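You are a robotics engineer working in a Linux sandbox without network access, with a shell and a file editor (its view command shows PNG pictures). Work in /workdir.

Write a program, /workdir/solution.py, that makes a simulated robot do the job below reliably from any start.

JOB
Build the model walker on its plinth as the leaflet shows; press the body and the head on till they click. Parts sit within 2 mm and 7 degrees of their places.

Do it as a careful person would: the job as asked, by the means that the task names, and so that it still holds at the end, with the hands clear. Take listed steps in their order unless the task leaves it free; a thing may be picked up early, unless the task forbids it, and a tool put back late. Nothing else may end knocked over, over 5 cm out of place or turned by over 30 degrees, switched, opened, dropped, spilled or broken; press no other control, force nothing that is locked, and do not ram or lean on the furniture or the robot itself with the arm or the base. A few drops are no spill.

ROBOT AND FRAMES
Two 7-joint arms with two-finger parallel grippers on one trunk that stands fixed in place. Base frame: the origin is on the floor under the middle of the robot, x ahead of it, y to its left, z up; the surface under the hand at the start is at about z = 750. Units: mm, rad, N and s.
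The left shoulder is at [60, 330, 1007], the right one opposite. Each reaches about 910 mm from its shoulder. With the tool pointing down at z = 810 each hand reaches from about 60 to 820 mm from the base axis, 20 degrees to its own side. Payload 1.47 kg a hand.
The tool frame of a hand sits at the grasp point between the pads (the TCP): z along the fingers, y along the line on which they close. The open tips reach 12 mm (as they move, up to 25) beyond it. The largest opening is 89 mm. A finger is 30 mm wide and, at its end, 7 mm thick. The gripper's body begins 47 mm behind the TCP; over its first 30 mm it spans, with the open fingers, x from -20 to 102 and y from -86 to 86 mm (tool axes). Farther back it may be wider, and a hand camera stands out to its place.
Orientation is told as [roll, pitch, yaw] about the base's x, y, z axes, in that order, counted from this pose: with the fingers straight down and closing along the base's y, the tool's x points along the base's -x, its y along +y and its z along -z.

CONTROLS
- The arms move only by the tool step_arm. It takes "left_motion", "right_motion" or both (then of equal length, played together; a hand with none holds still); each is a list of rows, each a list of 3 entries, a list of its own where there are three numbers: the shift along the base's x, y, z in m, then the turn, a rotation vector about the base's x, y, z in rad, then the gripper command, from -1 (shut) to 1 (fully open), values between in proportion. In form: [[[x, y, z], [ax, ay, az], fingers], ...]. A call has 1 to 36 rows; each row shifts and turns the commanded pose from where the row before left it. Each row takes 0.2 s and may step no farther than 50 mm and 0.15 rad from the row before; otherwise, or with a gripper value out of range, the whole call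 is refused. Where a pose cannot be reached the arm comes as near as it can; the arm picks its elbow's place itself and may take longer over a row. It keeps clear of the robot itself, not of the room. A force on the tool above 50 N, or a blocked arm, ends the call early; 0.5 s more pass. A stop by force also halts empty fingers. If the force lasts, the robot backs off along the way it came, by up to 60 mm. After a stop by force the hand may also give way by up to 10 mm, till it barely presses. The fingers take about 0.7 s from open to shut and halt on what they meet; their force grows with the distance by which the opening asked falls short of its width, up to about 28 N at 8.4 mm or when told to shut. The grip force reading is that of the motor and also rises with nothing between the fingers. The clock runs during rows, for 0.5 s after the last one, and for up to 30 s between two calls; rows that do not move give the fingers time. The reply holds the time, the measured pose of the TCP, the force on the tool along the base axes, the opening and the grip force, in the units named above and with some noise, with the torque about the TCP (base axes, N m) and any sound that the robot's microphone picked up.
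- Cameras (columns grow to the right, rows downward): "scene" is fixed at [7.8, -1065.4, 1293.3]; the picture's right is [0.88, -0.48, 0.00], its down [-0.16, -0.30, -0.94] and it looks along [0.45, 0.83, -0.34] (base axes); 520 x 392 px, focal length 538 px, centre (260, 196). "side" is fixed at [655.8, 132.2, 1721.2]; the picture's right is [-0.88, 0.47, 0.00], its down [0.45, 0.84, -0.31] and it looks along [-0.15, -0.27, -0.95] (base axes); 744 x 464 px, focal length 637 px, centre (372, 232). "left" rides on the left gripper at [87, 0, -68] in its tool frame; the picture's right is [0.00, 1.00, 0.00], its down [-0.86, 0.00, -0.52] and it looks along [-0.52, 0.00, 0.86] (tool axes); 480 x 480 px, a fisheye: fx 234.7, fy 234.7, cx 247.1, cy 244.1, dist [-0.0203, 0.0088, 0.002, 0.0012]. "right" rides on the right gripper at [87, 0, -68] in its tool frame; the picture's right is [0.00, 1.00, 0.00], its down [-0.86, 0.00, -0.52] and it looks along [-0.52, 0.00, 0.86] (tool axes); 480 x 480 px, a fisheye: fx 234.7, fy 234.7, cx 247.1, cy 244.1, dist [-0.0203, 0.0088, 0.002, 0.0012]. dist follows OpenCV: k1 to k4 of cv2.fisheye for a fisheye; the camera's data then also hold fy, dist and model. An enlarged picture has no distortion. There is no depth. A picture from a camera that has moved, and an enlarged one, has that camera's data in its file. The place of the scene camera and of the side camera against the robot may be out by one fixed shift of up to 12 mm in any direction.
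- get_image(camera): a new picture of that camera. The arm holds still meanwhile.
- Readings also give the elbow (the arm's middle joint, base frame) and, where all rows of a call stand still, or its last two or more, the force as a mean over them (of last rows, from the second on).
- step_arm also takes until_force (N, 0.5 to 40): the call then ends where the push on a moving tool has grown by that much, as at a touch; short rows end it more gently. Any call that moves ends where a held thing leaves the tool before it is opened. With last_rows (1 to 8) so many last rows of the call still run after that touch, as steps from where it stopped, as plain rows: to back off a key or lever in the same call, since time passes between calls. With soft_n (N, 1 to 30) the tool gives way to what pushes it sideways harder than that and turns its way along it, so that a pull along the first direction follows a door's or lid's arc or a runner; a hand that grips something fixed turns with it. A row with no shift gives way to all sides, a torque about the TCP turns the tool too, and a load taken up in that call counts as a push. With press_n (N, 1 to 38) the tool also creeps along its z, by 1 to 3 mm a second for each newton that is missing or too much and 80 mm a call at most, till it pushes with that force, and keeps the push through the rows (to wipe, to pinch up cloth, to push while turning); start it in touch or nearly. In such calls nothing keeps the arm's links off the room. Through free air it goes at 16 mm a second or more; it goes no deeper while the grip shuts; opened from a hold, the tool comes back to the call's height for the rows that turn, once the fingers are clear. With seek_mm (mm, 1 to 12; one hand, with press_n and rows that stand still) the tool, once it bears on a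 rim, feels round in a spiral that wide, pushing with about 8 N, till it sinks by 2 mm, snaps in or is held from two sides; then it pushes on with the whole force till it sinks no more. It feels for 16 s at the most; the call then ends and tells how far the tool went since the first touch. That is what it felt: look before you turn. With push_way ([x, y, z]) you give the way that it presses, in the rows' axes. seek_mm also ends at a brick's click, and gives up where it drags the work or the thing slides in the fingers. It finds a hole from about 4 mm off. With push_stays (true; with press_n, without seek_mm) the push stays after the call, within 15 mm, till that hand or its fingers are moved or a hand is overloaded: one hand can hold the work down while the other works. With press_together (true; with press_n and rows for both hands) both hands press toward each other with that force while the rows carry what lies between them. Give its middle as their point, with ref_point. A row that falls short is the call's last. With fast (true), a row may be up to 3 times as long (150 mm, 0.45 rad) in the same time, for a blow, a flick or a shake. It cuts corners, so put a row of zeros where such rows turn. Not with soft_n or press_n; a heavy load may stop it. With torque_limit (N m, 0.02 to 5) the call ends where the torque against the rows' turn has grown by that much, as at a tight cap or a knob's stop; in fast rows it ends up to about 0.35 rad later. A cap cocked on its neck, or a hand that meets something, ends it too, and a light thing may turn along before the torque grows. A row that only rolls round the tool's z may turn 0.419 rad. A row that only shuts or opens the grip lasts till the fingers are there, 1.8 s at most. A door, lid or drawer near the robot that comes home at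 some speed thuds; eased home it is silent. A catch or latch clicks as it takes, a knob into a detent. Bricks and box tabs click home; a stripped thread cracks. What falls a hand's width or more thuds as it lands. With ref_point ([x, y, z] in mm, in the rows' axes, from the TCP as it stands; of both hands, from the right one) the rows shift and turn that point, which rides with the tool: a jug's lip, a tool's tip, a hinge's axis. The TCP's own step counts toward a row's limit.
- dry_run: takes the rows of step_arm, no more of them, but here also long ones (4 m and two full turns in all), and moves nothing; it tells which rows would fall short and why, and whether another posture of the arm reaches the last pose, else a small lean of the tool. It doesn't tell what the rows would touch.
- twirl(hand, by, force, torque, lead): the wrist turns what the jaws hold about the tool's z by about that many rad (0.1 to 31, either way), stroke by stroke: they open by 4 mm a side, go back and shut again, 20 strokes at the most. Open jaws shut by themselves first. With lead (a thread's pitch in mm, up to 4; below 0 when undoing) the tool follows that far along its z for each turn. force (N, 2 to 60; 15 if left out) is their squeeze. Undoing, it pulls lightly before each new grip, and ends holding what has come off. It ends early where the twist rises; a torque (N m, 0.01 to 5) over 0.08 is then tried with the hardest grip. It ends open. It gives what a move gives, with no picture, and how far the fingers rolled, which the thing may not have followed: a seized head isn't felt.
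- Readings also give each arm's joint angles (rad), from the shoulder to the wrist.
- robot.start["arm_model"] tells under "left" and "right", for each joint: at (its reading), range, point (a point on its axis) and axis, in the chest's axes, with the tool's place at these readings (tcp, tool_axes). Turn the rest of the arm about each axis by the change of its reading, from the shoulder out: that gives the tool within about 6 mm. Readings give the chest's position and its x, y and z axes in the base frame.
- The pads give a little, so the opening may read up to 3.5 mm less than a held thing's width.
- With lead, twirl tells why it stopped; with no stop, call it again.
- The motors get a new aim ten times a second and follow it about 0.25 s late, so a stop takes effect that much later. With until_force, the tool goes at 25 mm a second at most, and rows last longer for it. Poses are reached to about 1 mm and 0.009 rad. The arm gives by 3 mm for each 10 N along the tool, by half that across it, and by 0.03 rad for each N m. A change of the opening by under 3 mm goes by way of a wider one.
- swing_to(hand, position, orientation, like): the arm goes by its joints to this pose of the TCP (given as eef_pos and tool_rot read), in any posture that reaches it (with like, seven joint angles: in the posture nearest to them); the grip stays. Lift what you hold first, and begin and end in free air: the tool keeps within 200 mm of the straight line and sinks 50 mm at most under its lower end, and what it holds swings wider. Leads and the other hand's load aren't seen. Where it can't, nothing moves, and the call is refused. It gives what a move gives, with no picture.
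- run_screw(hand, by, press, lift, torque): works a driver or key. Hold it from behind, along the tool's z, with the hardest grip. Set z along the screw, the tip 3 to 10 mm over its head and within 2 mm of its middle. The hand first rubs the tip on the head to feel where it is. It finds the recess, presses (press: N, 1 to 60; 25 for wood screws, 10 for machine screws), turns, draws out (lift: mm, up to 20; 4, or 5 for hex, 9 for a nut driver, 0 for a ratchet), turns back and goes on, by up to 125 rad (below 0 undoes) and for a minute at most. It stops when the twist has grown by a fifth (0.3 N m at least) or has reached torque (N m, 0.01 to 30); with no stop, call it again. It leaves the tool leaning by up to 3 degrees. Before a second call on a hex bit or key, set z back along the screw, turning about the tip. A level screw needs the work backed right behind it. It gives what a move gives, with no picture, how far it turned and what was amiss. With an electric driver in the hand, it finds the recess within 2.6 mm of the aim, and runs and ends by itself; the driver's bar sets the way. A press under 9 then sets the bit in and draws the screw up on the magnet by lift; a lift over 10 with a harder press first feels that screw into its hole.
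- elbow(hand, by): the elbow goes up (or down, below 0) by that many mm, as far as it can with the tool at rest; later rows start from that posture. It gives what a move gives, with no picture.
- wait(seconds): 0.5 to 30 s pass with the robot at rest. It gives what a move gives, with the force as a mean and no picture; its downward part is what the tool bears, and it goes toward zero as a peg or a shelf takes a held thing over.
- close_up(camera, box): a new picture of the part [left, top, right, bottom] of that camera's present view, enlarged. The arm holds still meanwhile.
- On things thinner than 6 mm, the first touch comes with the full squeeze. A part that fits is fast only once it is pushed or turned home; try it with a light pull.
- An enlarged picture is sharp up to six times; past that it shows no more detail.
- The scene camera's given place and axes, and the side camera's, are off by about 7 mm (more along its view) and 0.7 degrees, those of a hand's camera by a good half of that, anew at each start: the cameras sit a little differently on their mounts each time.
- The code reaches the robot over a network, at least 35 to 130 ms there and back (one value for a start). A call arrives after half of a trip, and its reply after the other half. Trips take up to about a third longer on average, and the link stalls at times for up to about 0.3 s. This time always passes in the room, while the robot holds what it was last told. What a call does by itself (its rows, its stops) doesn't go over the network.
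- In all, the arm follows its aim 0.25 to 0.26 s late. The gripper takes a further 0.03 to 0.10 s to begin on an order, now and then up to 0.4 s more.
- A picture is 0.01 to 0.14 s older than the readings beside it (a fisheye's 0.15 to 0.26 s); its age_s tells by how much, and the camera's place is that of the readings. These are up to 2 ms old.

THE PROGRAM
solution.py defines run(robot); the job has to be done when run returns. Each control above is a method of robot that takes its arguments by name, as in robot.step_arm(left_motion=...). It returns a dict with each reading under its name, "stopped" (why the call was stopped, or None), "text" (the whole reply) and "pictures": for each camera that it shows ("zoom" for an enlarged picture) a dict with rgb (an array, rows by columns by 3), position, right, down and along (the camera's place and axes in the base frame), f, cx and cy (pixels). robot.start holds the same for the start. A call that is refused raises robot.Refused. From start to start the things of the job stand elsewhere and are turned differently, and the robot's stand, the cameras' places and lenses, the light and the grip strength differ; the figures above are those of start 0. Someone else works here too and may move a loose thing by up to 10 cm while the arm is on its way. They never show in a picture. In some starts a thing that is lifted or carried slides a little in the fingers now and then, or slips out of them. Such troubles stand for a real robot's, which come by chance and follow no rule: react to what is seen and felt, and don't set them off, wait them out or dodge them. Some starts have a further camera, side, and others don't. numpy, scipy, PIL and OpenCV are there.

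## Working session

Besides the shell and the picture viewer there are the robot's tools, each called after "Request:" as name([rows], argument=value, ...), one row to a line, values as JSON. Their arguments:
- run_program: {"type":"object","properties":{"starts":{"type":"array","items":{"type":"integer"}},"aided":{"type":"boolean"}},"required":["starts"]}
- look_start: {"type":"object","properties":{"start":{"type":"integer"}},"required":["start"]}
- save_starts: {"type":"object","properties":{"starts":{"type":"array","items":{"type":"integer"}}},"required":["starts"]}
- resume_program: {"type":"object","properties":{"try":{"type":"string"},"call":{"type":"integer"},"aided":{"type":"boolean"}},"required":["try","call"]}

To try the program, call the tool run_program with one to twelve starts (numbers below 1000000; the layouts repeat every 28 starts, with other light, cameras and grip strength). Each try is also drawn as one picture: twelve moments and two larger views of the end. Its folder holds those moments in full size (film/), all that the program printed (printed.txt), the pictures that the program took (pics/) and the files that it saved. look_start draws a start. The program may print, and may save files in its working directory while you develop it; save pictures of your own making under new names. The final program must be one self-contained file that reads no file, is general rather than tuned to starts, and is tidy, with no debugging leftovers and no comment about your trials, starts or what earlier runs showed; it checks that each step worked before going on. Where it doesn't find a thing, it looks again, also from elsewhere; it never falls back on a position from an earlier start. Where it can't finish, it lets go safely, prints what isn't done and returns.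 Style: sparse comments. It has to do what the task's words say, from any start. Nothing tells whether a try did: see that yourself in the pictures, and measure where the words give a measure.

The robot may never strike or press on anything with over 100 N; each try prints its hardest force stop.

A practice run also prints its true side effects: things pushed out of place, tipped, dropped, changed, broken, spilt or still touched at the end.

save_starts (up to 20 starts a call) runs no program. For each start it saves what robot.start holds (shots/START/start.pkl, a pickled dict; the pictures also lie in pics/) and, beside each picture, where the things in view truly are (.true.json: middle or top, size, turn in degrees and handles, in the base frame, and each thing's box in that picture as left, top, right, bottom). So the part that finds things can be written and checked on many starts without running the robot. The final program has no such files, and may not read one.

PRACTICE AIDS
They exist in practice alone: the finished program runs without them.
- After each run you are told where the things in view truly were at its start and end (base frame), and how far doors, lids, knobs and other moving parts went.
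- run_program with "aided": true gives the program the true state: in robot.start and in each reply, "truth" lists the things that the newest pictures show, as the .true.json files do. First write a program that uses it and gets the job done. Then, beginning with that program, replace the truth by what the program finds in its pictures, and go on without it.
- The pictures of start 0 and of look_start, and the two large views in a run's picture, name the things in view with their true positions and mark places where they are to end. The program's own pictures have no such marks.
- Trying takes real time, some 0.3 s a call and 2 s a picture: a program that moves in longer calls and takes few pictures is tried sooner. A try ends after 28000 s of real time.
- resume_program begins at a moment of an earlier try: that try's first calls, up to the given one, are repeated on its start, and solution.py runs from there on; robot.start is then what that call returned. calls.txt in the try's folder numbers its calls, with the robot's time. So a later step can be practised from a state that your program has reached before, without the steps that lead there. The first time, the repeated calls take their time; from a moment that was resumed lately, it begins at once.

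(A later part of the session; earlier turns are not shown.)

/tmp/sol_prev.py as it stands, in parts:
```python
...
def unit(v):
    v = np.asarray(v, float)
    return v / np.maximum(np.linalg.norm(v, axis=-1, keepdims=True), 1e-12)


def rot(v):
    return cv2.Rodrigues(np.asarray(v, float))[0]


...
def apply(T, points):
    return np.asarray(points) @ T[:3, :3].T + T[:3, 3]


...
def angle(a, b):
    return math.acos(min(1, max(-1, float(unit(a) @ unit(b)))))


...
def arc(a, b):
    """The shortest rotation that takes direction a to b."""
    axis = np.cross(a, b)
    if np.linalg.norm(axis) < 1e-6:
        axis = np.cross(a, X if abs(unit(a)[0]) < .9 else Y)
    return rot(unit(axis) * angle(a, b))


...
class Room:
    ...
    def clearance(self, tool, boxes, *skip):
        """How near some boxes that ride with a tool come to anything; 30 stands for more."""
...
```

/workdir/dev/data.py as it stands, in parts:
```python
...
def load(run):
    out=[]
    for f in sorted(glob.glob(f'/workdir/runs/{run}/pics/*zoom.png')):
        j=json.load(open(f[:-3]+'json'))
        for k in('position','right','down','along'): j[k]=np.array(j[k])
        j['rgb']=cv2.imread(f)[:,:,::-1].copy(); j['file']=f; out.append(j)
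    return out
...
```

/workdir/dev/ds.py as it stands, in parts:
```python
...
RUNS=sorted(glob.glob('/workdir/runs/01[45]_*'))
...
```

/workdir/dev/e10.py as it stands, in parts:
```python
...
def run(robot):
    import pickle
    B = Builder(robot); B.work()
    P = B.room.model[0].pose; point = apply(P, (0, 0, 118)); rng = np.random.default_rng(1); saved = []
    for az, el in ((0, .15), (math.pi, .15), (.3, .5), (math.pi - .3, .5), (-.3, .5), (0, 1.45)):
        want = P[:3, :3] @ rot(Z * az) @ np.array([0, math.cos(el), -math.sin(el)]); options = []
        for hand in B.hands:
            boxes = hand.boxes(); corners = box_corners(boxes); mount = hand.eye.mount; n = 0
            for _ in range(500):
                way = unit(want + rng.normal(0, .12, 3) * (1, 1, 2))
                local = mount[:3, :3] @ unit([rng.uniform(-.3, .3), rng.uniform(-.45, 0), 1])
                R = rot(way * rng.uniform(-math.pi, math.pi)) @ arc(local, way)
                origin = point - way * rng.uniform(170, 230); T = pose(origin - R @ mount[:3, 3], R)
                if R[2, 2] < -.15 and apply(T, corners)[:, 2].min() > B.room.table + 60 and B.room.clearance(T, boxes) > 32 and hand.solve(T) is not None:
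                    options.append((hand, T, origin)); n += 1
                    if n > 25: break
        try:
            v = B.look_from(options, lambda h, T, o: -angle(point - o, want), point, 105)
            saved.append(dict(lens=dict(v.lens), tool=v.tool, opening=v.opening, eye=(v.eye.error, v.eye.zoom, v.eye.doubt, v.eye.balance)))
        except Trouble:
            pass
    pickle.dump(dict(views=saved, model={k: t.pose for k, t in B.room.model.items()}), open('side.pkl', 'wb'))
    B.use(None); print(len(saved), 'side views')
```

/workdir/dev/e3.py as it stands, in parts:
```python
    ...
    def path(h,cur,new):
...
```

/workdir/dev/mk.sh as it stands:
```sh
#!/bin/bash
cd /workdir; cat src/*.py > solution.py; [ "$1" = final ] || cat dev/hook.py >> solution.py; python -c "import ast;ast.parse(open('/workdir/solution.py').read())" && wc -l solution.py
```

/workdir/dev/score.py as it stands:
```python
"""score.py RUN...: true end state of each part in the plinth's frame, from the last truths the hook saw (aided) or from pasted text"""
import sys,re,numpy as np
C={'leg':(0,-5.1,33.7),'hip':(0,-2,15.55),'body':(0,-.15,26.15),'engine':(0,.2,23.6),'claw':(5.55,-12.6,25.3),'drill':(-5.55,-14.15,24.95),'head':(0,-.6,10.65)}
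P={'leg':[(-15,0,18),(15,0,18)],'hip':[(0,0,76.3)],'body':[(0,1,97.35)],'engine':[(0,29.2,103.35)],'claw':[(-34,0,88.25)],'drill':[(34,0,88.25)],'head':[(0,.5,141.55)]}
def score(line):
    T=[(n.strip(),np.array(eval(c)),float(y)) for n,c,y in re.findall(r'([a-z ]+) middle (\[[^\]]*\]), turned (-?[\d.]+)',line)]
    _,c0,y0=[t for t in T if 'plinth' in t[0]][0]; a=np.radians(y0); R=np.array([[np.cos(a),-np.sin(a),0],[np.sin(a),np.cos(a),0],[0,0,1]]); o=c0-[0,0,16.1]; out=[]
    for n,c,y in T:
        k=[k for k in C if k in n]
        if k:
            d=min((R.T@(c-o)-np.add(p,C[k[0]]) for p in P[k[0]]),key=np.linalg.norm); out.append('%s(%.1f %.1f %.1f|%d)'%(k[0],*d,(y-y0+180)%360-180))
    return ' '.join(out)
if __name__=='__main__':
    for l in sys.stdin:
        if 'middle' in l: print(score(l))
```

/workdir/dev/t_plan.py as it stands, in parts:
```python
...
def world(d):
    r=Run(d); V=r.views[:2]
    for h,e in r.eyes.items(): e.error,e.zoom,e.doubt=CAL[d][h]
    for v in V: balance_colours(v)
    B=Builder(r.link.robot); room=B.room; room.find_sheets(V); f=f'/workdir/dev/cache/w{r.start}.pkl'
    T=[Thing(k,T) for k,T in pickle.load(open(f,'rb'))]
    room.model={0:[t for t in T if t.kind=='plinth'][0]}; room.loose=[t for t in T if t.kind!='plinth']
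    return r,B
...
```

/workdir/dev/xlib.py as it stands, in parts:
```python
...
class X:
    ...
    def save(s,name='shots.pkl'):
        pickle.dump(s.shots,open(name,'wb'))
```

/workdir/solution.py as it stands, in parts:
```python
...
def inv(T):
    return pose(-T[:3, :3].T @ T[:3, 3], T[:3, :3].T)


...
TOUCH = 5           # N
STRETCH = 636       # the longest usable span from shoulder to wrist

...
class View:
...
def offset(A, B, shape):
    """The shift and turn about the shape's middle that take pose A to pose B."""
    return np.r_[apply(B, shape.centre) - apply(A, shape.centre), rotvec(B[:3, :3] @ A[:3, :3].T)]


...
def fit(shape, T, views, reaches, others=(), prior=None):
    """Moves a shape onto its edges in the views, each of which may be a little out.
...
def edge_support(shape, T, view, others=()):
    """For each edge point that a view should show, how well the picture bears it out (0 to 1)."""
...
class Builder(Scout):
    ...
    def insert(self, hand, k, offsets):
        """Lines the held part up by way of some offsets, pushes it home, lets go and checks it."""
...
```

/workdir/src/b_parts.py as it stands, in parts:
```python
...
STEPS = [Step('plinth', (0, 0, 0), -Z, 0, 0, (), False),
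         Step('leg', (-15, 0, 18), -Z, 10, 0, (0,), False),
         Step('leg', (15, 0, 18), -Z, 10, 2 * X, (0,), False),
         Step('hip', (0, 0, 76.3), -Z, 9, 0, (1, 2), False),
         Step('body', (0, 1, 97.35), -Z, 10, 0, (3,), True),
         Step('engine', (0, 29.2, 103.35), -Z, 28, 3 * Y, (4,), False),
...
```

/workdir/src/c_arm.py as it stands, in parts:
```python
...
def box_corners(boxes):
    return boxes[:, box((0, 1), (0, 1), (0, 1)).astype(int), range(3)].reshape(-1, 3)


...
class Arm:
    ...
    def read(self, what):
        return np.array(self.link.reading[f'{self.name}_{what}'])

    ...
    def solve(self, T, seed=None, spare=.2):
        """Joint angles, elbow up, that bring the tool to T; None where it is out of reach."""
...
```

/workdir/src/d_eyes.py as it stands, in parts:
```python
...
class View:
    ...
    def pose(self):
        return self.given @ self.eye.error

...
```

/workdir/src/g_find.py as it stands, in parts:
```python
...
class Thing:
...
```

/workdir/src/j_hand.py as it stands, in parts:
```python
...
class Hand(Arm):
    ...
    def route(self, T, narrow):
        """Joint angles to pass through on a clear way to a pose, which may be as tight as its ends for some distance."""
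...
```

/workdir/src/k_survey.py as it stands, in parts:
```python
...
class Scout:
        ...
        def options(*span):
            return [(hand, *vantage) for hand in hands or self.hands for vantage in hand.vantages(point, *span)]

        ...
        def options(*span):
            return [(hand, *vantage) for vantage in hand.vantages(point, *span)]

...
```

```bash
cd /workdir && sed -i 's/clearance(T, boxes) > 32/clearance(T, boxes) > 29/' dev/e10.py && cat > /tmp/t10.py <<'EOF'
import sys; sys.argv=['x']
src=open('/workdir/dev/t_plan.py').read().split("if __name__=='__main__':")[0]; exec(src)
r,B=world(RUNS[0]); room=B.room; room.loose=[]
P=pose((560,0,759),rot(Z*-.8)); room.model={k:Thing(s.kind,P@pose(s.place)) for k,s in enumerate(STEPS)}
point=apply(P,(0,0,118)); rng=np.random.default_rng(1)
for az, el in ((0, .15), (math.pi, .15), (.3, .5), (math.pi - .3, .5), (-.3, .5), (0, 1.45)):
    want = P[:3, :3] @ rot(Z * az) @ np.array([0, math.cos(el), -math.sin(el)]); options = []; t0=time.time()
    for hand in B.hands:
        boxes = hand.boxes(); corners = box_corners(boxes); mount = hand.eye.mount; n = 0
        for _ in range(500):
            way = unit(want + rng.normal(0, .12, 3) * (1, 1, 2))
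            local = mount[:3, :3] @ unit([rng.uniform(-.3, .3), rng.uniform(-.45, 0), 1])
            R = rot(way * rng.uniform(-math.pi, math.pi)) @ arc(local, way)
            origin = point - way * rng.uniform(170, 230); T = pose(origin - R @ mount[:3, 3], R)
            if R[2, 2] < -.15 and apply(T, corners)[:, 2].min() > B.room.table + 60 and B.room.clearance(T, boxes) > 29 and hand.solve(T) is not None:
                options.append((hand, T, origin)); n += 1
                if n > 25: break
    o=sorted(options,key=lambda o:angle(point-o[2],want))[:5]
    print(az,el,len(options),[(h.name[0],int(np.degrees(angle(point-c,want))),bool(h.route(T,0))) for h,T,c in o],'%.1fs'%(time.time()-t0))
EOF
python /tmp/t10.py 2>&1 | tail -12
```

```text
0 0.15 52 [('l', 4, True), ('r', 4, True), ('l', 5, True), ('l', 5, True), ('r', 5, True)] 1.8s
3.141592653589793 0.15 26 [('l', 1, True), ('l', 4, True), ('l', 5, True), ('l', 6, True), ('l', 7, True)] 1.3s
0.3 0.5 52 [('r', 1, True), ('l', 2, True), ('r', 2, True), ('l', 3, True), ('r', 3, True)] 1.3s
2.8415926535897933 0.5 26 [('l', 5, True), ('l', 6, True), ('l', 7, True), ('l', 7, True), ('l', 8, True)] 1.4s
-0.3 0.5 52 [('r', 3, True), ('r', 4, True), ('r', 4, True), ('r', 5, True), ('r', 5, True)] 1.5s
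0 1.45 52 [('l', 2, True), ('r', 2, True), ('l', 2, True), ('r', 3, True), ('l', 3, True)] 1.0s
```

```bash
cd /workdir && cat src/*.py dev/e10.py > solution.py && python -c "import ast;ast.parse(open('solution.py').read())"
```

```text
(no output)
```

Request:
run_program(starts=[210,214,218,220], aided=true)

```text
start 210: the program ran to its end; ended at 621 s after 400 calls; force stops 0; side effects: none; picture: runs/058_start210/film.png
truly, at the start (base frame, mm): display plinth middle [570.0, -48.0, 775.0], turned -134.0 degrees; walker leg middle [536.0, 136.0, 792.0], turned 9.0 degrees; walker leg middle [648.0, 184.0, 792.0], turned 50.0 degrees; walker hip block middle [755.0, -202.0, 774.0], turned -155.0 degrees; engine pack middle [512.0, 88.0, 778.0], turned -178.0 degrees; claw arm middle [721.0, -94.0, 784.0], turned 44.0 degrees; drill arm middle [679.0, -206.0, 784.0], turned 169.0 degrees; walker body middle [742.0, 151.0, 785.0], turned 148.0 degrees; walker head middle [789.0, -128.0, 769.0], turned 87.0 degrees; cream project board middle [661.0, 3.0, 754.0], turned -90.0 degrees
truly, at the end (base frame, mm): display plinth middle [571.0, -48.0, 775.0], turned -134.0 degrees; walker leg middle [578.0, -34.0, 810.0], turned -134.0 degrees; walker leg middle [557.0, -55.0, 810.0], turned -134.0 degrees; walker hip block middle [570.0, -47.0, 850.0], turned -134.0 degrees; engine pack middle [592.0, -68.0, 885.0], turned -134.0 degrees; claw arm middle [583.0, -19.0, 871.0], turned -134.0 degrees; drill arm middle [541.0, -60.0, 871.0], turned -134.0 degrees; walker body middle [572.0, -49.0, 882.0], turned -134.0 degrees; walker head middle [571.0, -49.0, 911.0], turned -133.0 degrees
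The walker is built.
6 side views

start 214: the program ran to its end; ended at 702 s after 437 calls; force stops 0; side effects: none; picture: runs/058_start214/film.png
truly, at the start (base frame, mm): display plinth middle [647.0, -90.0, 775.0], turned -49.0 degrees; walker leg middle [462.0, -40.0, 761.0], turned 149.0 degrees; walker leg middle [655.0, -220.0, 792.0], turned 80.0 degrees; walker hip block middle [736.0, -298.0, 774.0], turned -19.0 degrees; engine pack middle [809.0, 51.0, 760.0], turned -69.0 degrees; claw arm middle [691.0, 120.0, 784.0], turned 65.0 degrees; drill arm middle [585.0, -372.0, 775.0], turned 148.0 degrees; walker body middle [656.0, -310.0, 785.0], turned 100.0 degrees; walker head middle [573.0, -203.0, 769.0], turned 56.0 degrees; cream project board middle [637.0, -91.0, 754.0], turned -93.0 degrees
truly, at the end (base frame, mm): display plinth middle [559.0, 45.0, 775.0], turned -49.0 degrees; walker leg middle [566.0, 30.0, 810.0], turned -49.0 degrees; walker leg middle [546.0, 53.0, 810.0], turned -49.0 degrees; walker hip block middle [558.0, 44.0, 850.0], turned -49.0 degrees; engine pack middle [581.0, 64.0, 885.0], turned -49.0 degrees; claw arm middle [531.0, 59.0, 871.0], turned -49.0 degrees; drill arm middle [568.0, 14.0, 871.0], turned -49.0 degrees; walker body middle [560.0, 46.0, 882.0], turned -49.0 degrees; walker head middle [560.0, 45.0, 911.0], turned -49.0 degrees
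The walker is built.
6 side views

start 218: the program ran to its end; ended at 645 s after 395 calls; force stops 0; side effects: none; picture: runs/058_start218/film.png
truly, at the start (base frame, mm): display plinth middle [524.0, -108.0, 775.0], turned -15.0 degrees; walker leg middle [685.0, 128.0, 792.0], turned 76.0 degrees; walker leg middle [692.0, -150.0, 792.0], turned -34.0 degrees; walker hip block middle [499.0, -415.0, 765.0], turned -55.0 degrees; engine pack middle [571.0, 217.0, 773.0], turned -132.0 degrees; claw arm middle [389.0, 187.0, 775.0], turned -176.0 degrees; drill arm middle [708.0, -32.0, 784.0], turned -77.0 degrees; walker body middle [712.0, -224.0, 785.0], turned 168.0 degrees; walker head middle [601.0, 134.0, 769.0], turned -92.0 degrees; cream project board middle [605.0, -100.0, 754.0], turned -90.0 degrees
truly, at the end (base frame, mm): display plinth middle [524.0, -108.0, 775.0], turned -15.0 degrees; walker leg middle [509.0, -108.0, 810.0], turned -15.0 degrees; walker leg middle [538.0, -116.0, 810.0], turned -16.0 degrees; walker hip block middle [524.0, -109.0, 850.0], turned -16.0 degrees; engine pack middle [532.0, -79.0, 885.0], turned -16.0 degrees; claw arm middle [493.0, -111.0, 871.0], turned -16.0 degrees; drill arm middle [549.0, -128.0, 871.0], turned -16.0 degrees; walker body middle [524.0, -107.0, 882.0], turned -16.0 degrees; walker head middle [524.0, -107.0, 911.0], turned -17.0 degrees
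Taking stock, as the body has left the fingers.
The walker is built.
6 side views

start 220: the program ran to its end; ended at 582 s after 372 calls; force stops 0; side effects: none; picture: runs/058_start220/film.png
truly, at the start (base frame, mm): display plinth middle [472.0, 158.0, 766.0], turned 82.0 degrees; walker leg middle [710.0, -152.0, 792.0], turned -178.0 degrees; walker leg middle [633.0, -333.0, 792.0], turned -49.0 degrees; walker hip block middle [489.0, -177.0, 765.0], turned 110.0 degrees; engine pack middle [591.0, -163.0, 782.0], turned -31.0 degrees; claw arm middle [736.0, -85.0, 784.0], turned -22.0 degrees; drill arm middle [736.0, -282.0, 784.0], turned -140.0 degrees; walker body middle [418.0, -78.0, 776.0], turned 126.0 degrees; walker head middle [673.0, 24.0, 769.0], turned 86.0 degrees
truly, at the end (base frame, mm): display plinth middle [472.0, 158.0, 766.0], turned 82.0 degrees; walker leg middle [475.0, 142.0, 801.0], turned 82.0 degrees; walker leg middle [479.0, 172.0, 801.0], turned 82.0 degrees; walker hip block middle [474.0, 157.0, 841.0], turned 82.0 degrees; engine pack middle [443.0, 162.0, 876.0], turned 82.0 degrees; claw arm middle [480.0, 127.0, 862.0], turned 82.0 degrees; drill arm middle [489.0, 185.0, 862.0], turned 82.0 degrees; walker body middle [471.0, 158.0, 873.0], turned 82.0 degrees; walker head middle [471.0, 158.0, 902.0], turned 82.0 degrees
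The walker is built.
6 side views
```

```bash
cd /workdir && dev/mk.sh final && cmp solution.py bak/solution_055.py && echo restored && python - <<'EOF'
import pickle,glob,numpy as np
from PIL import Image
runs=sorted(glob.glob('runs/058_start*')); W=Image.new('RGB',(1800,300*len(runs)))
for j,r in enumerate(runs):
    for i,v in enumerate(pickle.load(open(r+'/side.pkl','rb'))['views']):
        im=Image.fromarray(np.asarray(v['lens']['rgb'],np.uint8)); im.thumbnail((300,300)); W.paste(im,(300*i,300*j))
W.save('/tmp/side058.png')
EOF
```

```text
2196 solution.py
restored
```

View /tmp/side058.png

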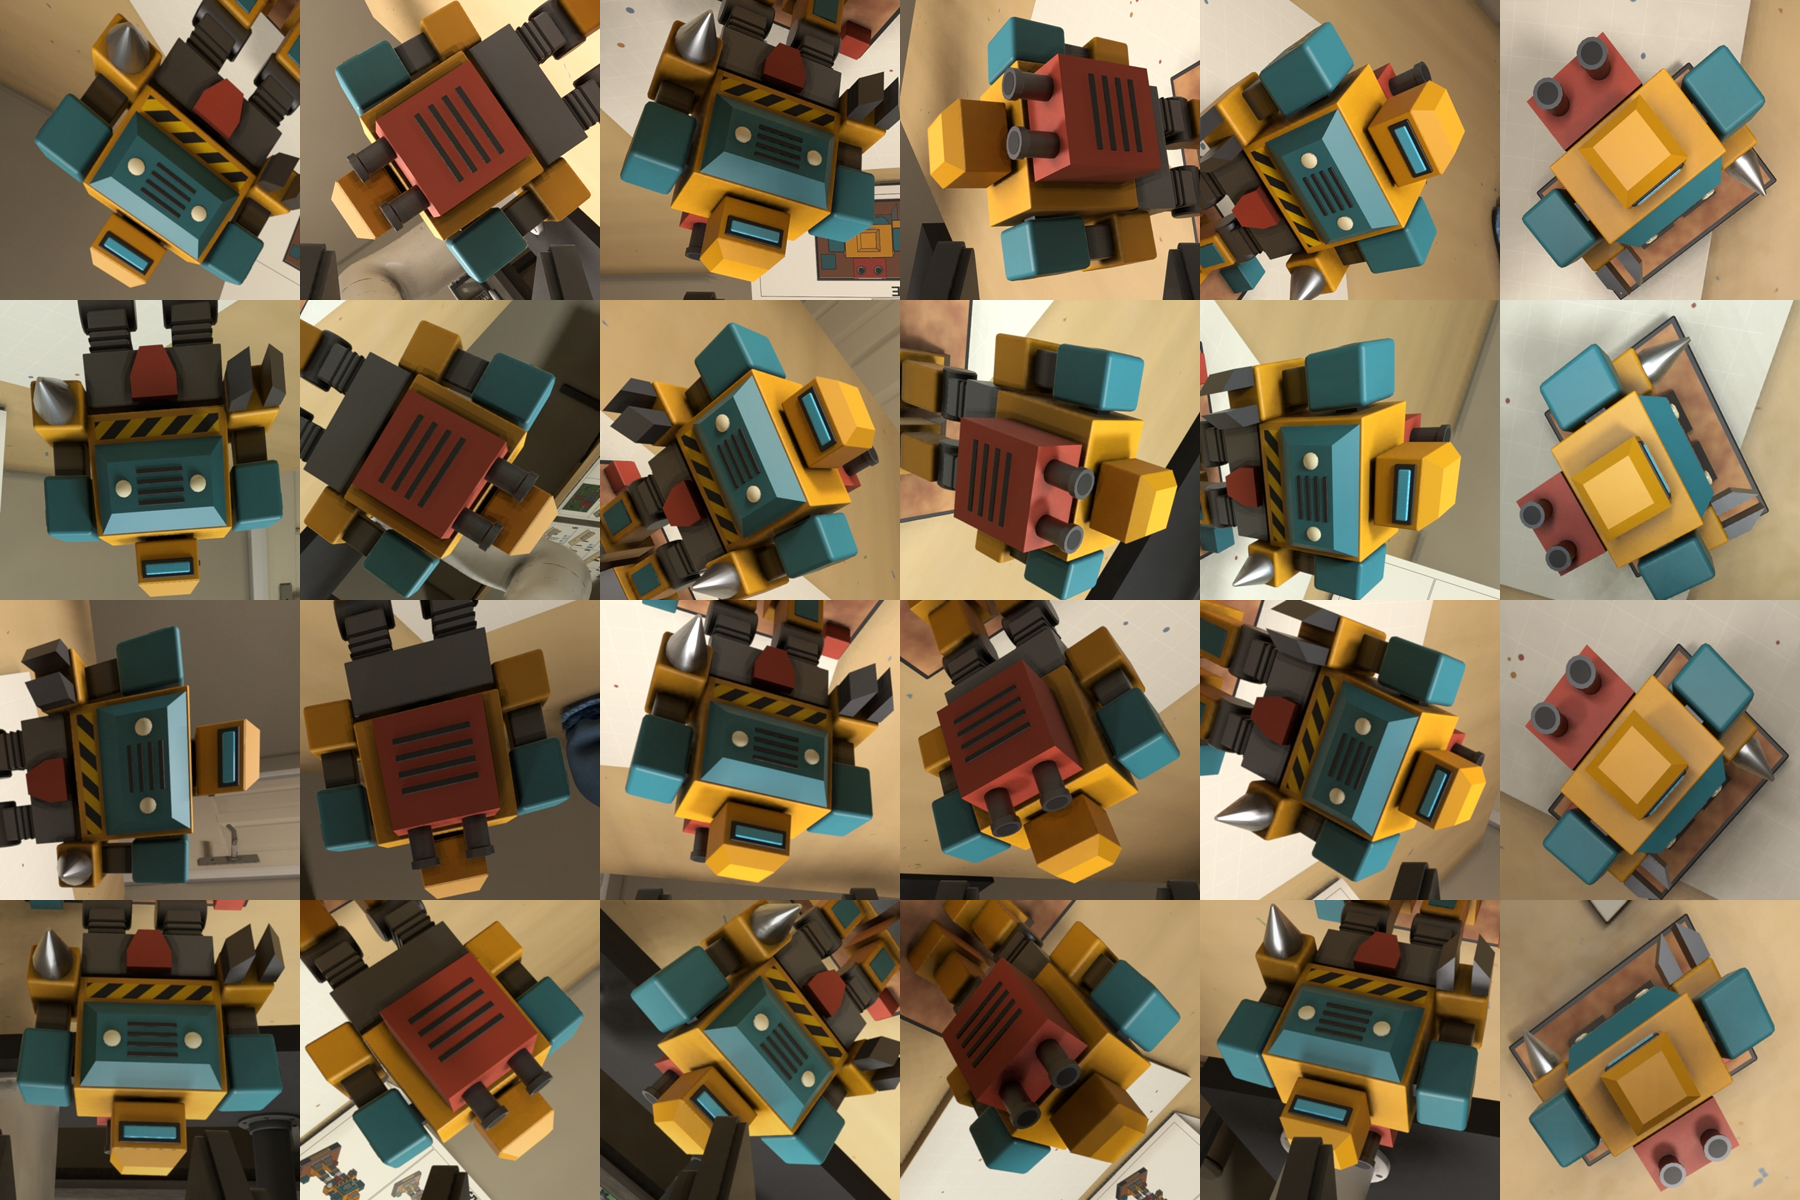

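```bash
cd /workdir && cat > dev/sidefit.py <<'EOF'
import sys,glob,types,pickle,numpy as np
sys.dont_write_bytecode=True; sys.path.insert(0,'/workdir'); import solution as S
for run in sys.argv[1:]:
    D=pickle.load(open(run+'/side.pkl','rb')); views=[]
    things={k:S.Thing(S.STEPS[k].kind,T) for k,T in D['model'].items()}
    for v in D['views']:
        e=types.SimpleNamespace(); e.error,e.zoom,e.doubt,e.balance=v['eye']; e.doubt=1.
        views.append(S.View(e,v['lens'],v['tool'],v['opening']))
    for rnd,reaches in enumerate(((3,2,1.2,.7,.5),(.7,.5,.5),(.5,.5))):
        rest=[t for j,t in things.items() if j!=4]
        B,own=S.fit(things[4].shape,things[4].pose,views,reaches,rest); things[4].pose=B
        for v,T in zip(views,own): v.eye.error=S.inv(v.given)@B@S.inv(T)@v.pose; v.eye.doubt=.15
        for k in (3,5,6,7,8):
            things[k].pose=S.fit(things[k].shape,things[k].pose,views,reaches,[t for j,t in things.items() if j!=k])[0]
    P=things[4].pose@S.pose(-np.array(S.STEPS[4].place)); print(run)
    for k in (3,4,5,6,7,8):
        t=things[k]; N=P@S.pose(S.STEPS[k].place); R=P[:3,:3].T
        sup=np.concatenate([S.edge_support(t.shape,t.pose,v,[o for j,o in things.items() if j!=k]) for v in views])
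        at=lambda p:R@(S.apply(t.pose,p)-S.apply(N,p)); d=at(t.shape.centre); w=np.degrees(R@S.offset(N,t.pose,t.shape)[3:])
        print('  %-6s mid(%5.2f %5.2f %5.2f)=%.2f turn(%4.1f %4.1f %4.1f) sup %.2f/%d'%(t.kind,*d,np.linalg.norm(d),*w,sup.mean(),len(sup)),
              *(['| %s(%5.2f %5.2f %5.2f)=%.2f'%(n,*at(p),np.linalg.norm(at(p))) for n,p in(('shoulder',S.SHOULDER),('pegroot',S.SHOULDER+9*S.STEPS[k].way),('foot',0*S.Z))] if k in S.ARMS else []))
EOF
python dev/sidefit.py runs/058_start*; cmp solution.py bak/solution_055.py && echo final-in-place
```

```text
runs/058_start210
  hip    mid(-0.02 -0.32  0.09)=0.33 turn( 0.9 -0.0  0.0) sup 0.63/519
  body   mid( 0.00  0.00  0.00)=0.00 turn( 0.0  0.0  0.0) sup 0.84/1436
  engine mid(-0.32  0.16 -0.05)=0.36 turn(-1.7 -0.0 -0.0) sup 0.66/762
  claw   mid(-1.09  0.22 -1.01)=1.50 turn( 0.2 -3.2  0.1) sup 0.75/866 | shoulder(-1.89  0.17 -1.29)=2.30 | pegroot(-1.91  0.18 -0.79)=2.07 | foot( 0.30  0.30 -1.23)=1.30
  drill  mid( 1.05  0.38 -1.03)=1.52 turn( 0.1  3.0  0.1) sup 0.69/810 | shoulder( 1.78  0.35 -1.29)=2.23 | pegroot( 1.79  0.33 -0.83)=2.00 | foot(-0.26  0.45 -1.24)=1.35
  head   mid(-0.01 -0.30  0.13)=0.32 turn( 0.6  0.5  0.8) sup 0.71/1126
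runs/058_start214
  hip    mid( 0.01 -0.01 -0.20)=0.20 turn( 0.2  0.0 -0.1) sup 0.73/499
  body   mid( 0.00  0.00  0.00)=0.00 turn( 0.0  0.0  0.0) sup 0.81/1390
  engine mid(-0.26  0.23 -0.13)=0.37 turn(-1.8 -0.0 -0.1) sup 0.84/787
  claw   mid(-1.09  0.40 -1.00)=1.53 turn(-0.2 -3.1 -0.2) sup 0.82/930 | shoulder(-1.80  0.46 -1.34)=2.30 | pegroot(-1.82  0.44 -0.86)=2.06 | foot( 0.31  0.34 -1.29)=1.37
  drill  mid( 1.01 -0.00 -1.01)=1.43 turn(-0.0  3.1 -0.2) sup 0.74/826 | shoulder( 1.85 -0.02 -1.33)=2.29 | pegroot( 1.87  0.01 -0.85)=2.05 | foot(-0.30 -0.02 -1.28)=1.31
  head   mid( 0.04 -0.10 -0.04)=0.11 turn( 0.1  0.3  0.5) sup 0.73/1091
runs/058_start218
  hip    mid( 0.06 -0.10 -0.13)=0.17 turn( 0.2 -0.0 -0.0) sup 0.74/535
  body   mid( 0.00  0.00  0.00)=0.00 turn( 0.0  0.0  0.0) sup 0.79/1456
  engine mid( 0.11  0.19 -0.18)=0.28 turn(-1.7 -0.1 -0.1) sup 0.79/718
  claw   mid(-1.11  0.39 -1.03)=1.56 turn(-0.2 -3.4  0.2) sup 0.80/940 | shoulder(-1.98  0.43 -1.42)=2.48 | pegroot(-2.00  0.46 -0.89)=2.24 | foot( 0.35  0.27 -1.36)=1.43
  drill  mid( 0.96  0.31 -0.94)=1.38 turn(-0.1  2.8  0.1) sup 0.72/813 | shoulder( 1.64  0.35 -1.24)=2.08 | pegroot( 1.65  0.33 -0.80)=1.86 | foot(-0.29  0.28 -1.20)=1.26
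  head   mid( 0.07 -0.08 -0.06)=0.12 turn( 0.0  0.5 -0.3) sup 0.76/1052
runs/058_start220
  hip    mid(-0.04  0.06 -0.16)=0.18 turn( 0.4 -0.1 -0.1) sup 0.73/457
  body   mid( 0.00  0.00  0.00)=0.00 turn( 0.0  0.0  0.0) sup 0.81/1489
  engine mid( 0.19  0.28 -0.05)=0.34 turn(-1.6 -0.1  0.0) sup 0.72/850
  claw   mid(-1.12  0.32 -1.07)=1.58 turn( 0.5 -3.1 -0.0) sup 0.80/982 | shoulder(-1.89  0.21 -1.28)=2.29 | pegroot(-1.90  0.20 -0.79)=2.07 | foot( 0.27  0.52 -1.22)=1.36
  drill  mid( 0.93  0.03 -0.95)=1.33 turn( 0.2  2.9  0.1) sup 0.71/877 | shoulder( 1.64 -0.01 -1.20)=2.03 | pegroot( 1.65 -0.02 -0.75)=1.81 | foot(-0.34  0.11 -1.15)=1.20
  head   mid( 0.05 -0.10  0.06)=0.12 turn( 0.1  0.0 -0.4) sup 0.74/1046
final-in-place
```

Request:
run_program(starts=[224,225,226,227], aided=false)

```text
start 224: the program ran to its end; ended at 624 s after 388 calls; force stops 0; side effects: none; picture: runs/059_start224/film.png
truly, at the start (base frame, mm): display plinth middle [541.0, 130.0, 775.0], turned 76.0 degrees; walker leg middle [689.0, -221.0, 792.0], turned -62.0 degrees; walker leg middle [674.0, -140.0, 792.0], turned 63.0 degrees; walker hip block middle [372.0, -290.0, 765.0], turned -94.0 degrees; engine pack middle [483.0, -30.0, 782.0], turned -170.0 degrees; claw arm middle [585.0, -242.0, 784.0], turned 48.0 degrees; drill arm middle [666.0, -304.0, 784.0], turned 13.0 degrees; walker body middle [486.0, -197.0, 785.0], turned -15.0 degrees; walker head middle [449.0, 29.0, 761.0], turned 83.0 degrees; cream project board middle [600.0, -79.0, 754.0], turned -90.0 degrees
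truly, at the end (base frame, mm): display plinth middle [560.0, 69.0, 775.0], turned 76.0 degrees; walker leg middle [569.0, 83.0, 810.0], turned 76.0 degrees; walker leg middle [561.0, 53.0, 810.0], turned 76.0 degrees; walker hip block middle [562.0, 69.0, 850.0], turned 76.0 degrees; engine pack middle [532.0, 77.0, 885.0], turned 76.0 degrees; claw arm middle [565.0, 38.0, 871.0], turned 76.0 degrees; drill arm middle [580.0, 95.0, 871.0], turned 76.0 degrees; walker body middle [559.0, 70.0, 882.0], turned 76.0 degrees; walker head middle [560.0, 70.0, 911.0], turned 76.0 degrees
The walker is built.

start 225: the program ran to its end; ended at 616 s after 392 calls; force stops 0; side effects: none; picture: runs/059_start225/film.png
truly, at the start (base frame, mm): display plinth middle [543.0, -106.0, 775.0], turned -162.0 degrees; walker leg middle [557.0, 180.0, 792.0], turned -1.0 degrees; walker leg middle [731.0, -211.0, 792.0], turned 160.0 degrees; walker hip block middle [590.0, -288.0, 772.0], turned -135.0 degrees; engine pack middle [564.0, 2.0, 782.0], turned -44.0 degrees; claw arm middle [739.0, -63.0, 784.0], turned -106.0 degrees; drill arm middle [492.0, 80.0, 761.0], turned 5.0 degrees; walker body middle [738.0, 224.0, 780.0], turned -7.0 degrees; walker head middle [648.0, 292.0, 760.0], turned -178.0 degrees; cream project board middle [648.0, -43.0, 754.0], turned -95.0 degrees
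truly, at the end (base frame, mm): display plinth middle [441.0, -39.0, 766.0], turned -162.0 degrees; walker leg middle [425.0, -39.0, 801.0], turned -162.0 degrees; walker leg middle [454.0, -30.0, 801.0], turned -162.0 degrees; walker hip block middle [440.0, -37.0, 841.0], turned -162.0 degrees; engine pack middle [450.0, -67.0, 876.0], turned -161.0 degrees; claw arm middle [464.0, -18.0, 862.0], turned -161.0 degrees; drill arm middle [408.0, -36.0, 862.0], turned -162.0 degrees; walker body middle [441.0, -40.0, 873.0], turned -161.0 degrees; walker head middle [441.0, -40.0, 902.0], turned -162.0 degrees
The walker is built.

start 226: the program ran to its end; ended at 882 s after 524 calls; force stops 0; side effects: none; picture: runs/059_start226/film.png
truly, at the start (base frame, mm): display plinth middle [577.0, 76.0, 775.0], turned 73.0 degrees; walker leg middle [455.0, 32.0, 792.0], turned -9.0 degrees; walker leg middle [496.0, 178.0, 792.0], turned 82.0 degrees; walker hip block middle [474.0, -162.0, 774.0], turned 144.0 degrees; engine pack middle [706.0, 133.0, 782.0], turned -83.0 degrees; claw arm middle [747.0, -17.0, 761.0], turned -1.0 degrees; drill arm middle [674.0, -113.0, 784.0], turned 68.0 degrees; walker body middle [650.0, -285.0, 775.0], turned 21.0 degrees; walker head middle [436.0, -101.0, 762.0], turned -13.0 degrees; cream project board middle [585.0, -18.0, 754.0], turned -88.0 degrees
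truly, at the end (base frame, mm): display plinth middle [575.0, 21.0, 775.0], turned 73.0 degrees; walker leg middle [576.0, 5.0, 810.0], turned 73.0 degrees; walker leg middle [584.0, 34.0, 810.0], turned 73.0 degrees; walker hip block middle [577.0, 21.0, 850.0], turned 74.0 degrees; engine pack middle [547.0, 29.0, 885.0], turned 74.0 degrees; claw arm middle [579.0, -11.0, 871.0], turned 74.0 degrees; drill arm middle [596.0, 45.0, 871.0], turned 74.0 degrees; walker body middle [574.0, 21.0, 882.0], turned 74.0 degrees; walker head middle [575.0, 21.0, 911.0], turned 74.0 degrees
The walker is built.

start 227: the program ran to its end; ended at 715 s after 479 calls; force stops 0; side effects: none; picture: runs/059_start227/film.png
truly, at the start (base frame, mm): display plinth middle [589.0, -158.0, 775.0], turned -174.0 degrees; walker leg middle [659.0, -17.0, 792.0], turned -11.0 degrees; walker leg middle [501.0, -255.0, 783.0], turned -137.0 degrees; walker hip block middle [696.0, -407.0, 771.0], turned -147.0 degrees; engine pack middle [505.0, -47.0, 773.0], turned 41.0 degrees; claw arm middle [480.0, 43.0, 774.0], turned 97.0 degrees; drill arm middle [810.0, 15.0, 768.0], turned -180.0 degrees; walker body middle [596.0, -438.0, 776.0], turned 163.0 degrees; walker head middle [630.0, 148.0, 760.0], turned -147.0 degrees; cream project board middle [655.0, -150.0, 754.0], turned -90.0 degrees
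truly, at the end (base frame, mm): display plinth middle [441.0, -148.0, 766.0], turned -174.0 degrees; walker leg middle [455.0, -141.0, 801.0], turned -174.0 degrees; walker leg middle [425.0, -145.0, 801.0], turned -174.0 degrees; walker hip block middle [441.0, -146.0, 841.0], turned -174.0 degrees; engine pack middle [445.0, -177.0, 876.0], turned -174.0 degrees; claw arm middle [469.0, -133.0, 862.0], turned -174.0 degrees; drill arm middle [410.0, -138.0, 862.0], turned -174.0 degrees; walker body middle [441.0, -149.0, 873.0], turned -174.0 degrees; walker head middle [441.0, -149.0, 902.0], turned -173.0 degrees
Taking stock, as the fingers did not close on the plinth as planned.
Taking stock, as the plinth has left the fingers.
Taking stock, as the swing was stopped: stopped (right hand): the held thing left the tool; the commanded pose is now the measured one.
Taking stock, as the hip has left the fingers.
The walker is built.
```

```bash
cd /workdir && cmp solution.py runs/059_start227/solution.py && cmp solution.py bak/solution_055.py && echo "solution.py is the tested one" && cat > /tmp/r059.txt <<'EOF'
display plinth middle [560.0, 69.0, 775.0], turned 76.0 degrees; walker leg middle [569.0, 83.0, 810.0], turned 76.0 degrees; walker leg middle [561.0, 53.0, 810.0], turned 76.0 degrees; walker hip block middle [562.0, 69.0, 850.0], turned 76.0 degrees; engine pack middle [532.0, 77.0, 885.0], turned 76.0 degrees; claw arm middle [565.0, 38.0, 871.0], turned 76.0 degrees; drill arm middle [580.0, 95.0, 871.0], turned 76.0 degrees; walker body middle [559.0, 70.0, 882.0], turned 76.0 degrees; walker head middle [560.0, 70.0, 911.0], turned 76.0 degrees
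display plinth middle [441.0, -39.0, 766.0], turned -162.0 degrees; walker leg middle [425.0, -39.0, 801.0], turned -162.0 degrees; walker leg middle [454.0, -30.0, 801.0], turned -162.0 degrees; walker hip block middle [440.0, -37.0, 841.0], turned -162.0 degrees; engine pack middle [450.0, -67.0, 876.0], turned -161.0 degrees; claw arm middle [464.0, -18.0, 862.0], turned -161.0 degrees; drill arm middle [408.0, -36.0, 862.0], turned -162.0 degrees; walker body middle [441.0, -40.0, 873.0], turned -161.0 degrees; walker head middle [441.0, -40.0, 902.0], turned -162.0 degrees
display plinth middle [575.0, 21.0, 775.0], turned 73.0 degrees; walker leg middle [576.0, 5.0, 810.0], turned 73.0 degrees; walker leg middle [584.0, 34.0, 810.0], turned 73.0 degrees; walker hip block middle [577.0, 21.0, 850.0], turned 74.0 degrees; engine pack middle [547.0, 29.0, 885.0], turned 74.0 degrees; claw arm middle [579.0, -11.0, 871.0], turned 74.0 degrees; drill arm middle [596.0, 45.0, 871.0], turned 74.0 degrees; walker body middle [574.0, 21.0, 882.0], turned 74.0 degrees; walker head middle [575.0, 21.0, 911.0], turned 74.0 degrees
display plinth middle [441.0, -148.0, 766.0], turned -174.0 degrees; walker leg middle [455.0, -141.0, 801.0], turned -174.0 degrees; walker leg middle [425.0, -145.0, 801.0], turned -174.0 degrees; walker hip block middle [441.0, -146.0, 841.0], turned -174.0 degrees; engine pack middle [445.0, -177.0, 876.0], turned -174.0 degrees; claw arm middle [469.0, -133.0, 862.0], turned -174.0 degrees; drill arm middle [410.0, -138.0, 862.0], turned -174.0 degrees; walker body middle [441.0, -149.0, 873.0], turned -174.0 degrees; walker head middle [441.0, -149.0, 902.0], turned -173.0 degrees
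EOF
python dev/score.py < /tmp/r059.txt | python -c "
import sys,re,numpy as np
par=dict(hip='leg',body='hip',engine='body',claw='body',drill='body',head='body')
for s,l in zip(range(224,228),sys.stdin):
    D={}
    for k,a in re.findall(r'(\w+)\(([^|]*)\|',l): D.setdefault(k,[]).append(np.array(a.split(),float))
    D={k:np.mean(v,0) for k,v in D.items()}
    print(s,' '.join('%s %.2f'%(k,np.linalg.norm(D[k]-(D[par[k]] if k in par else 0))) for k in D))
"
echo "tries with drops:"; grep -l "left the fingers\|left the tool" runs/05[569]_start2*/printed.txt | wc -l
echo "other troubles:"; grep -H "Taking stock" runs/05[569]_start2*/printed.txt | grep -v "left the fingers\|left the tool"; grep -l "is built" runs/05[569]_start2*/printed.txt | wc -l
```

```text
solution.py is the tested one
224 leg 0.65 hip 0.27 engine 0.86 claw 1.50 drill 1.29 body 0.47 head 0.44
225 leg 0.72 hip 0.66 engine 0.46 claw 1.10 drill 2.09 body 0.42 head 1.04
226 leg 0.61 hip 0.59 engine 0.60 claw 1.41 drill 1.52 body 0.95 head 0.42
227 leg 0.75 hip 0.66 engine 1.10 claw 1.57 drill 1.66 body 0.44 head 1.04
tries with drops:
9
other troubles:
runs/055_start201/printed.txt:Taking stock, as the fingers did not close on the head as planned.
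runs/055_start206/printed.txt:Taking stock, as the leg does not go in.
runs/055_start207/printed.txt:Taking stock, as the drill is not seen in the fingers.
runs/055_start209/printed.txt:Taking stock, as the fingers did not close on the plinth as planned.
runs/055_start211/printed.txt:Taking stock, as the body is not where it was.
runs/056_start215/printed.txt:Taking stock, as the fingers did not close on the engine as planned.
runs/056_start215/printed.txt:Taking stock, as the claw is not seen on the model.
runs/059_start227/printed.txt:Taking stock, as the fingers did not close on the plinth as planned.
28
```

View /workdir/runs/059_start227/film.png

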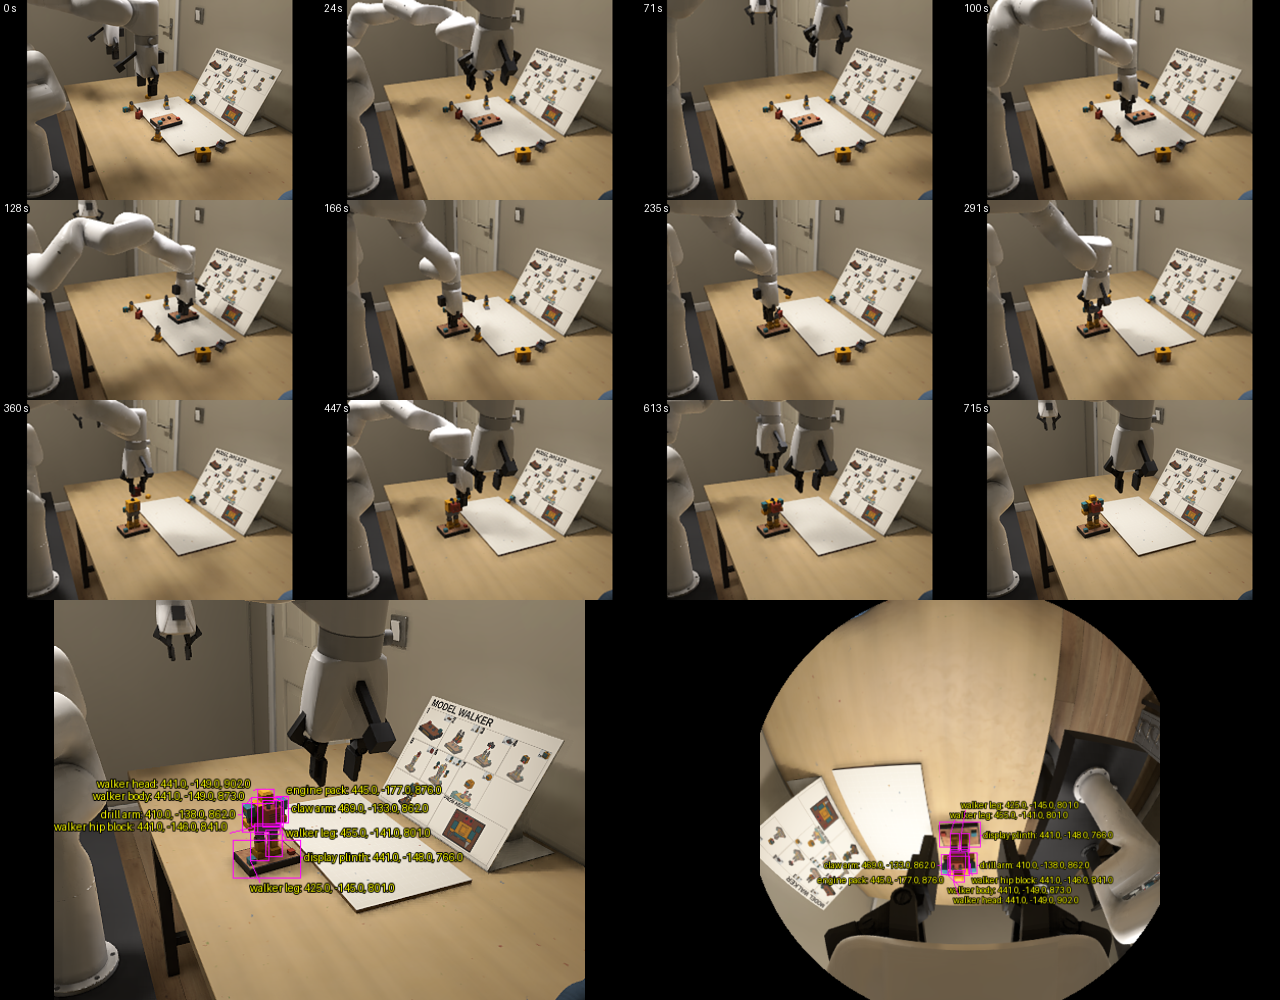

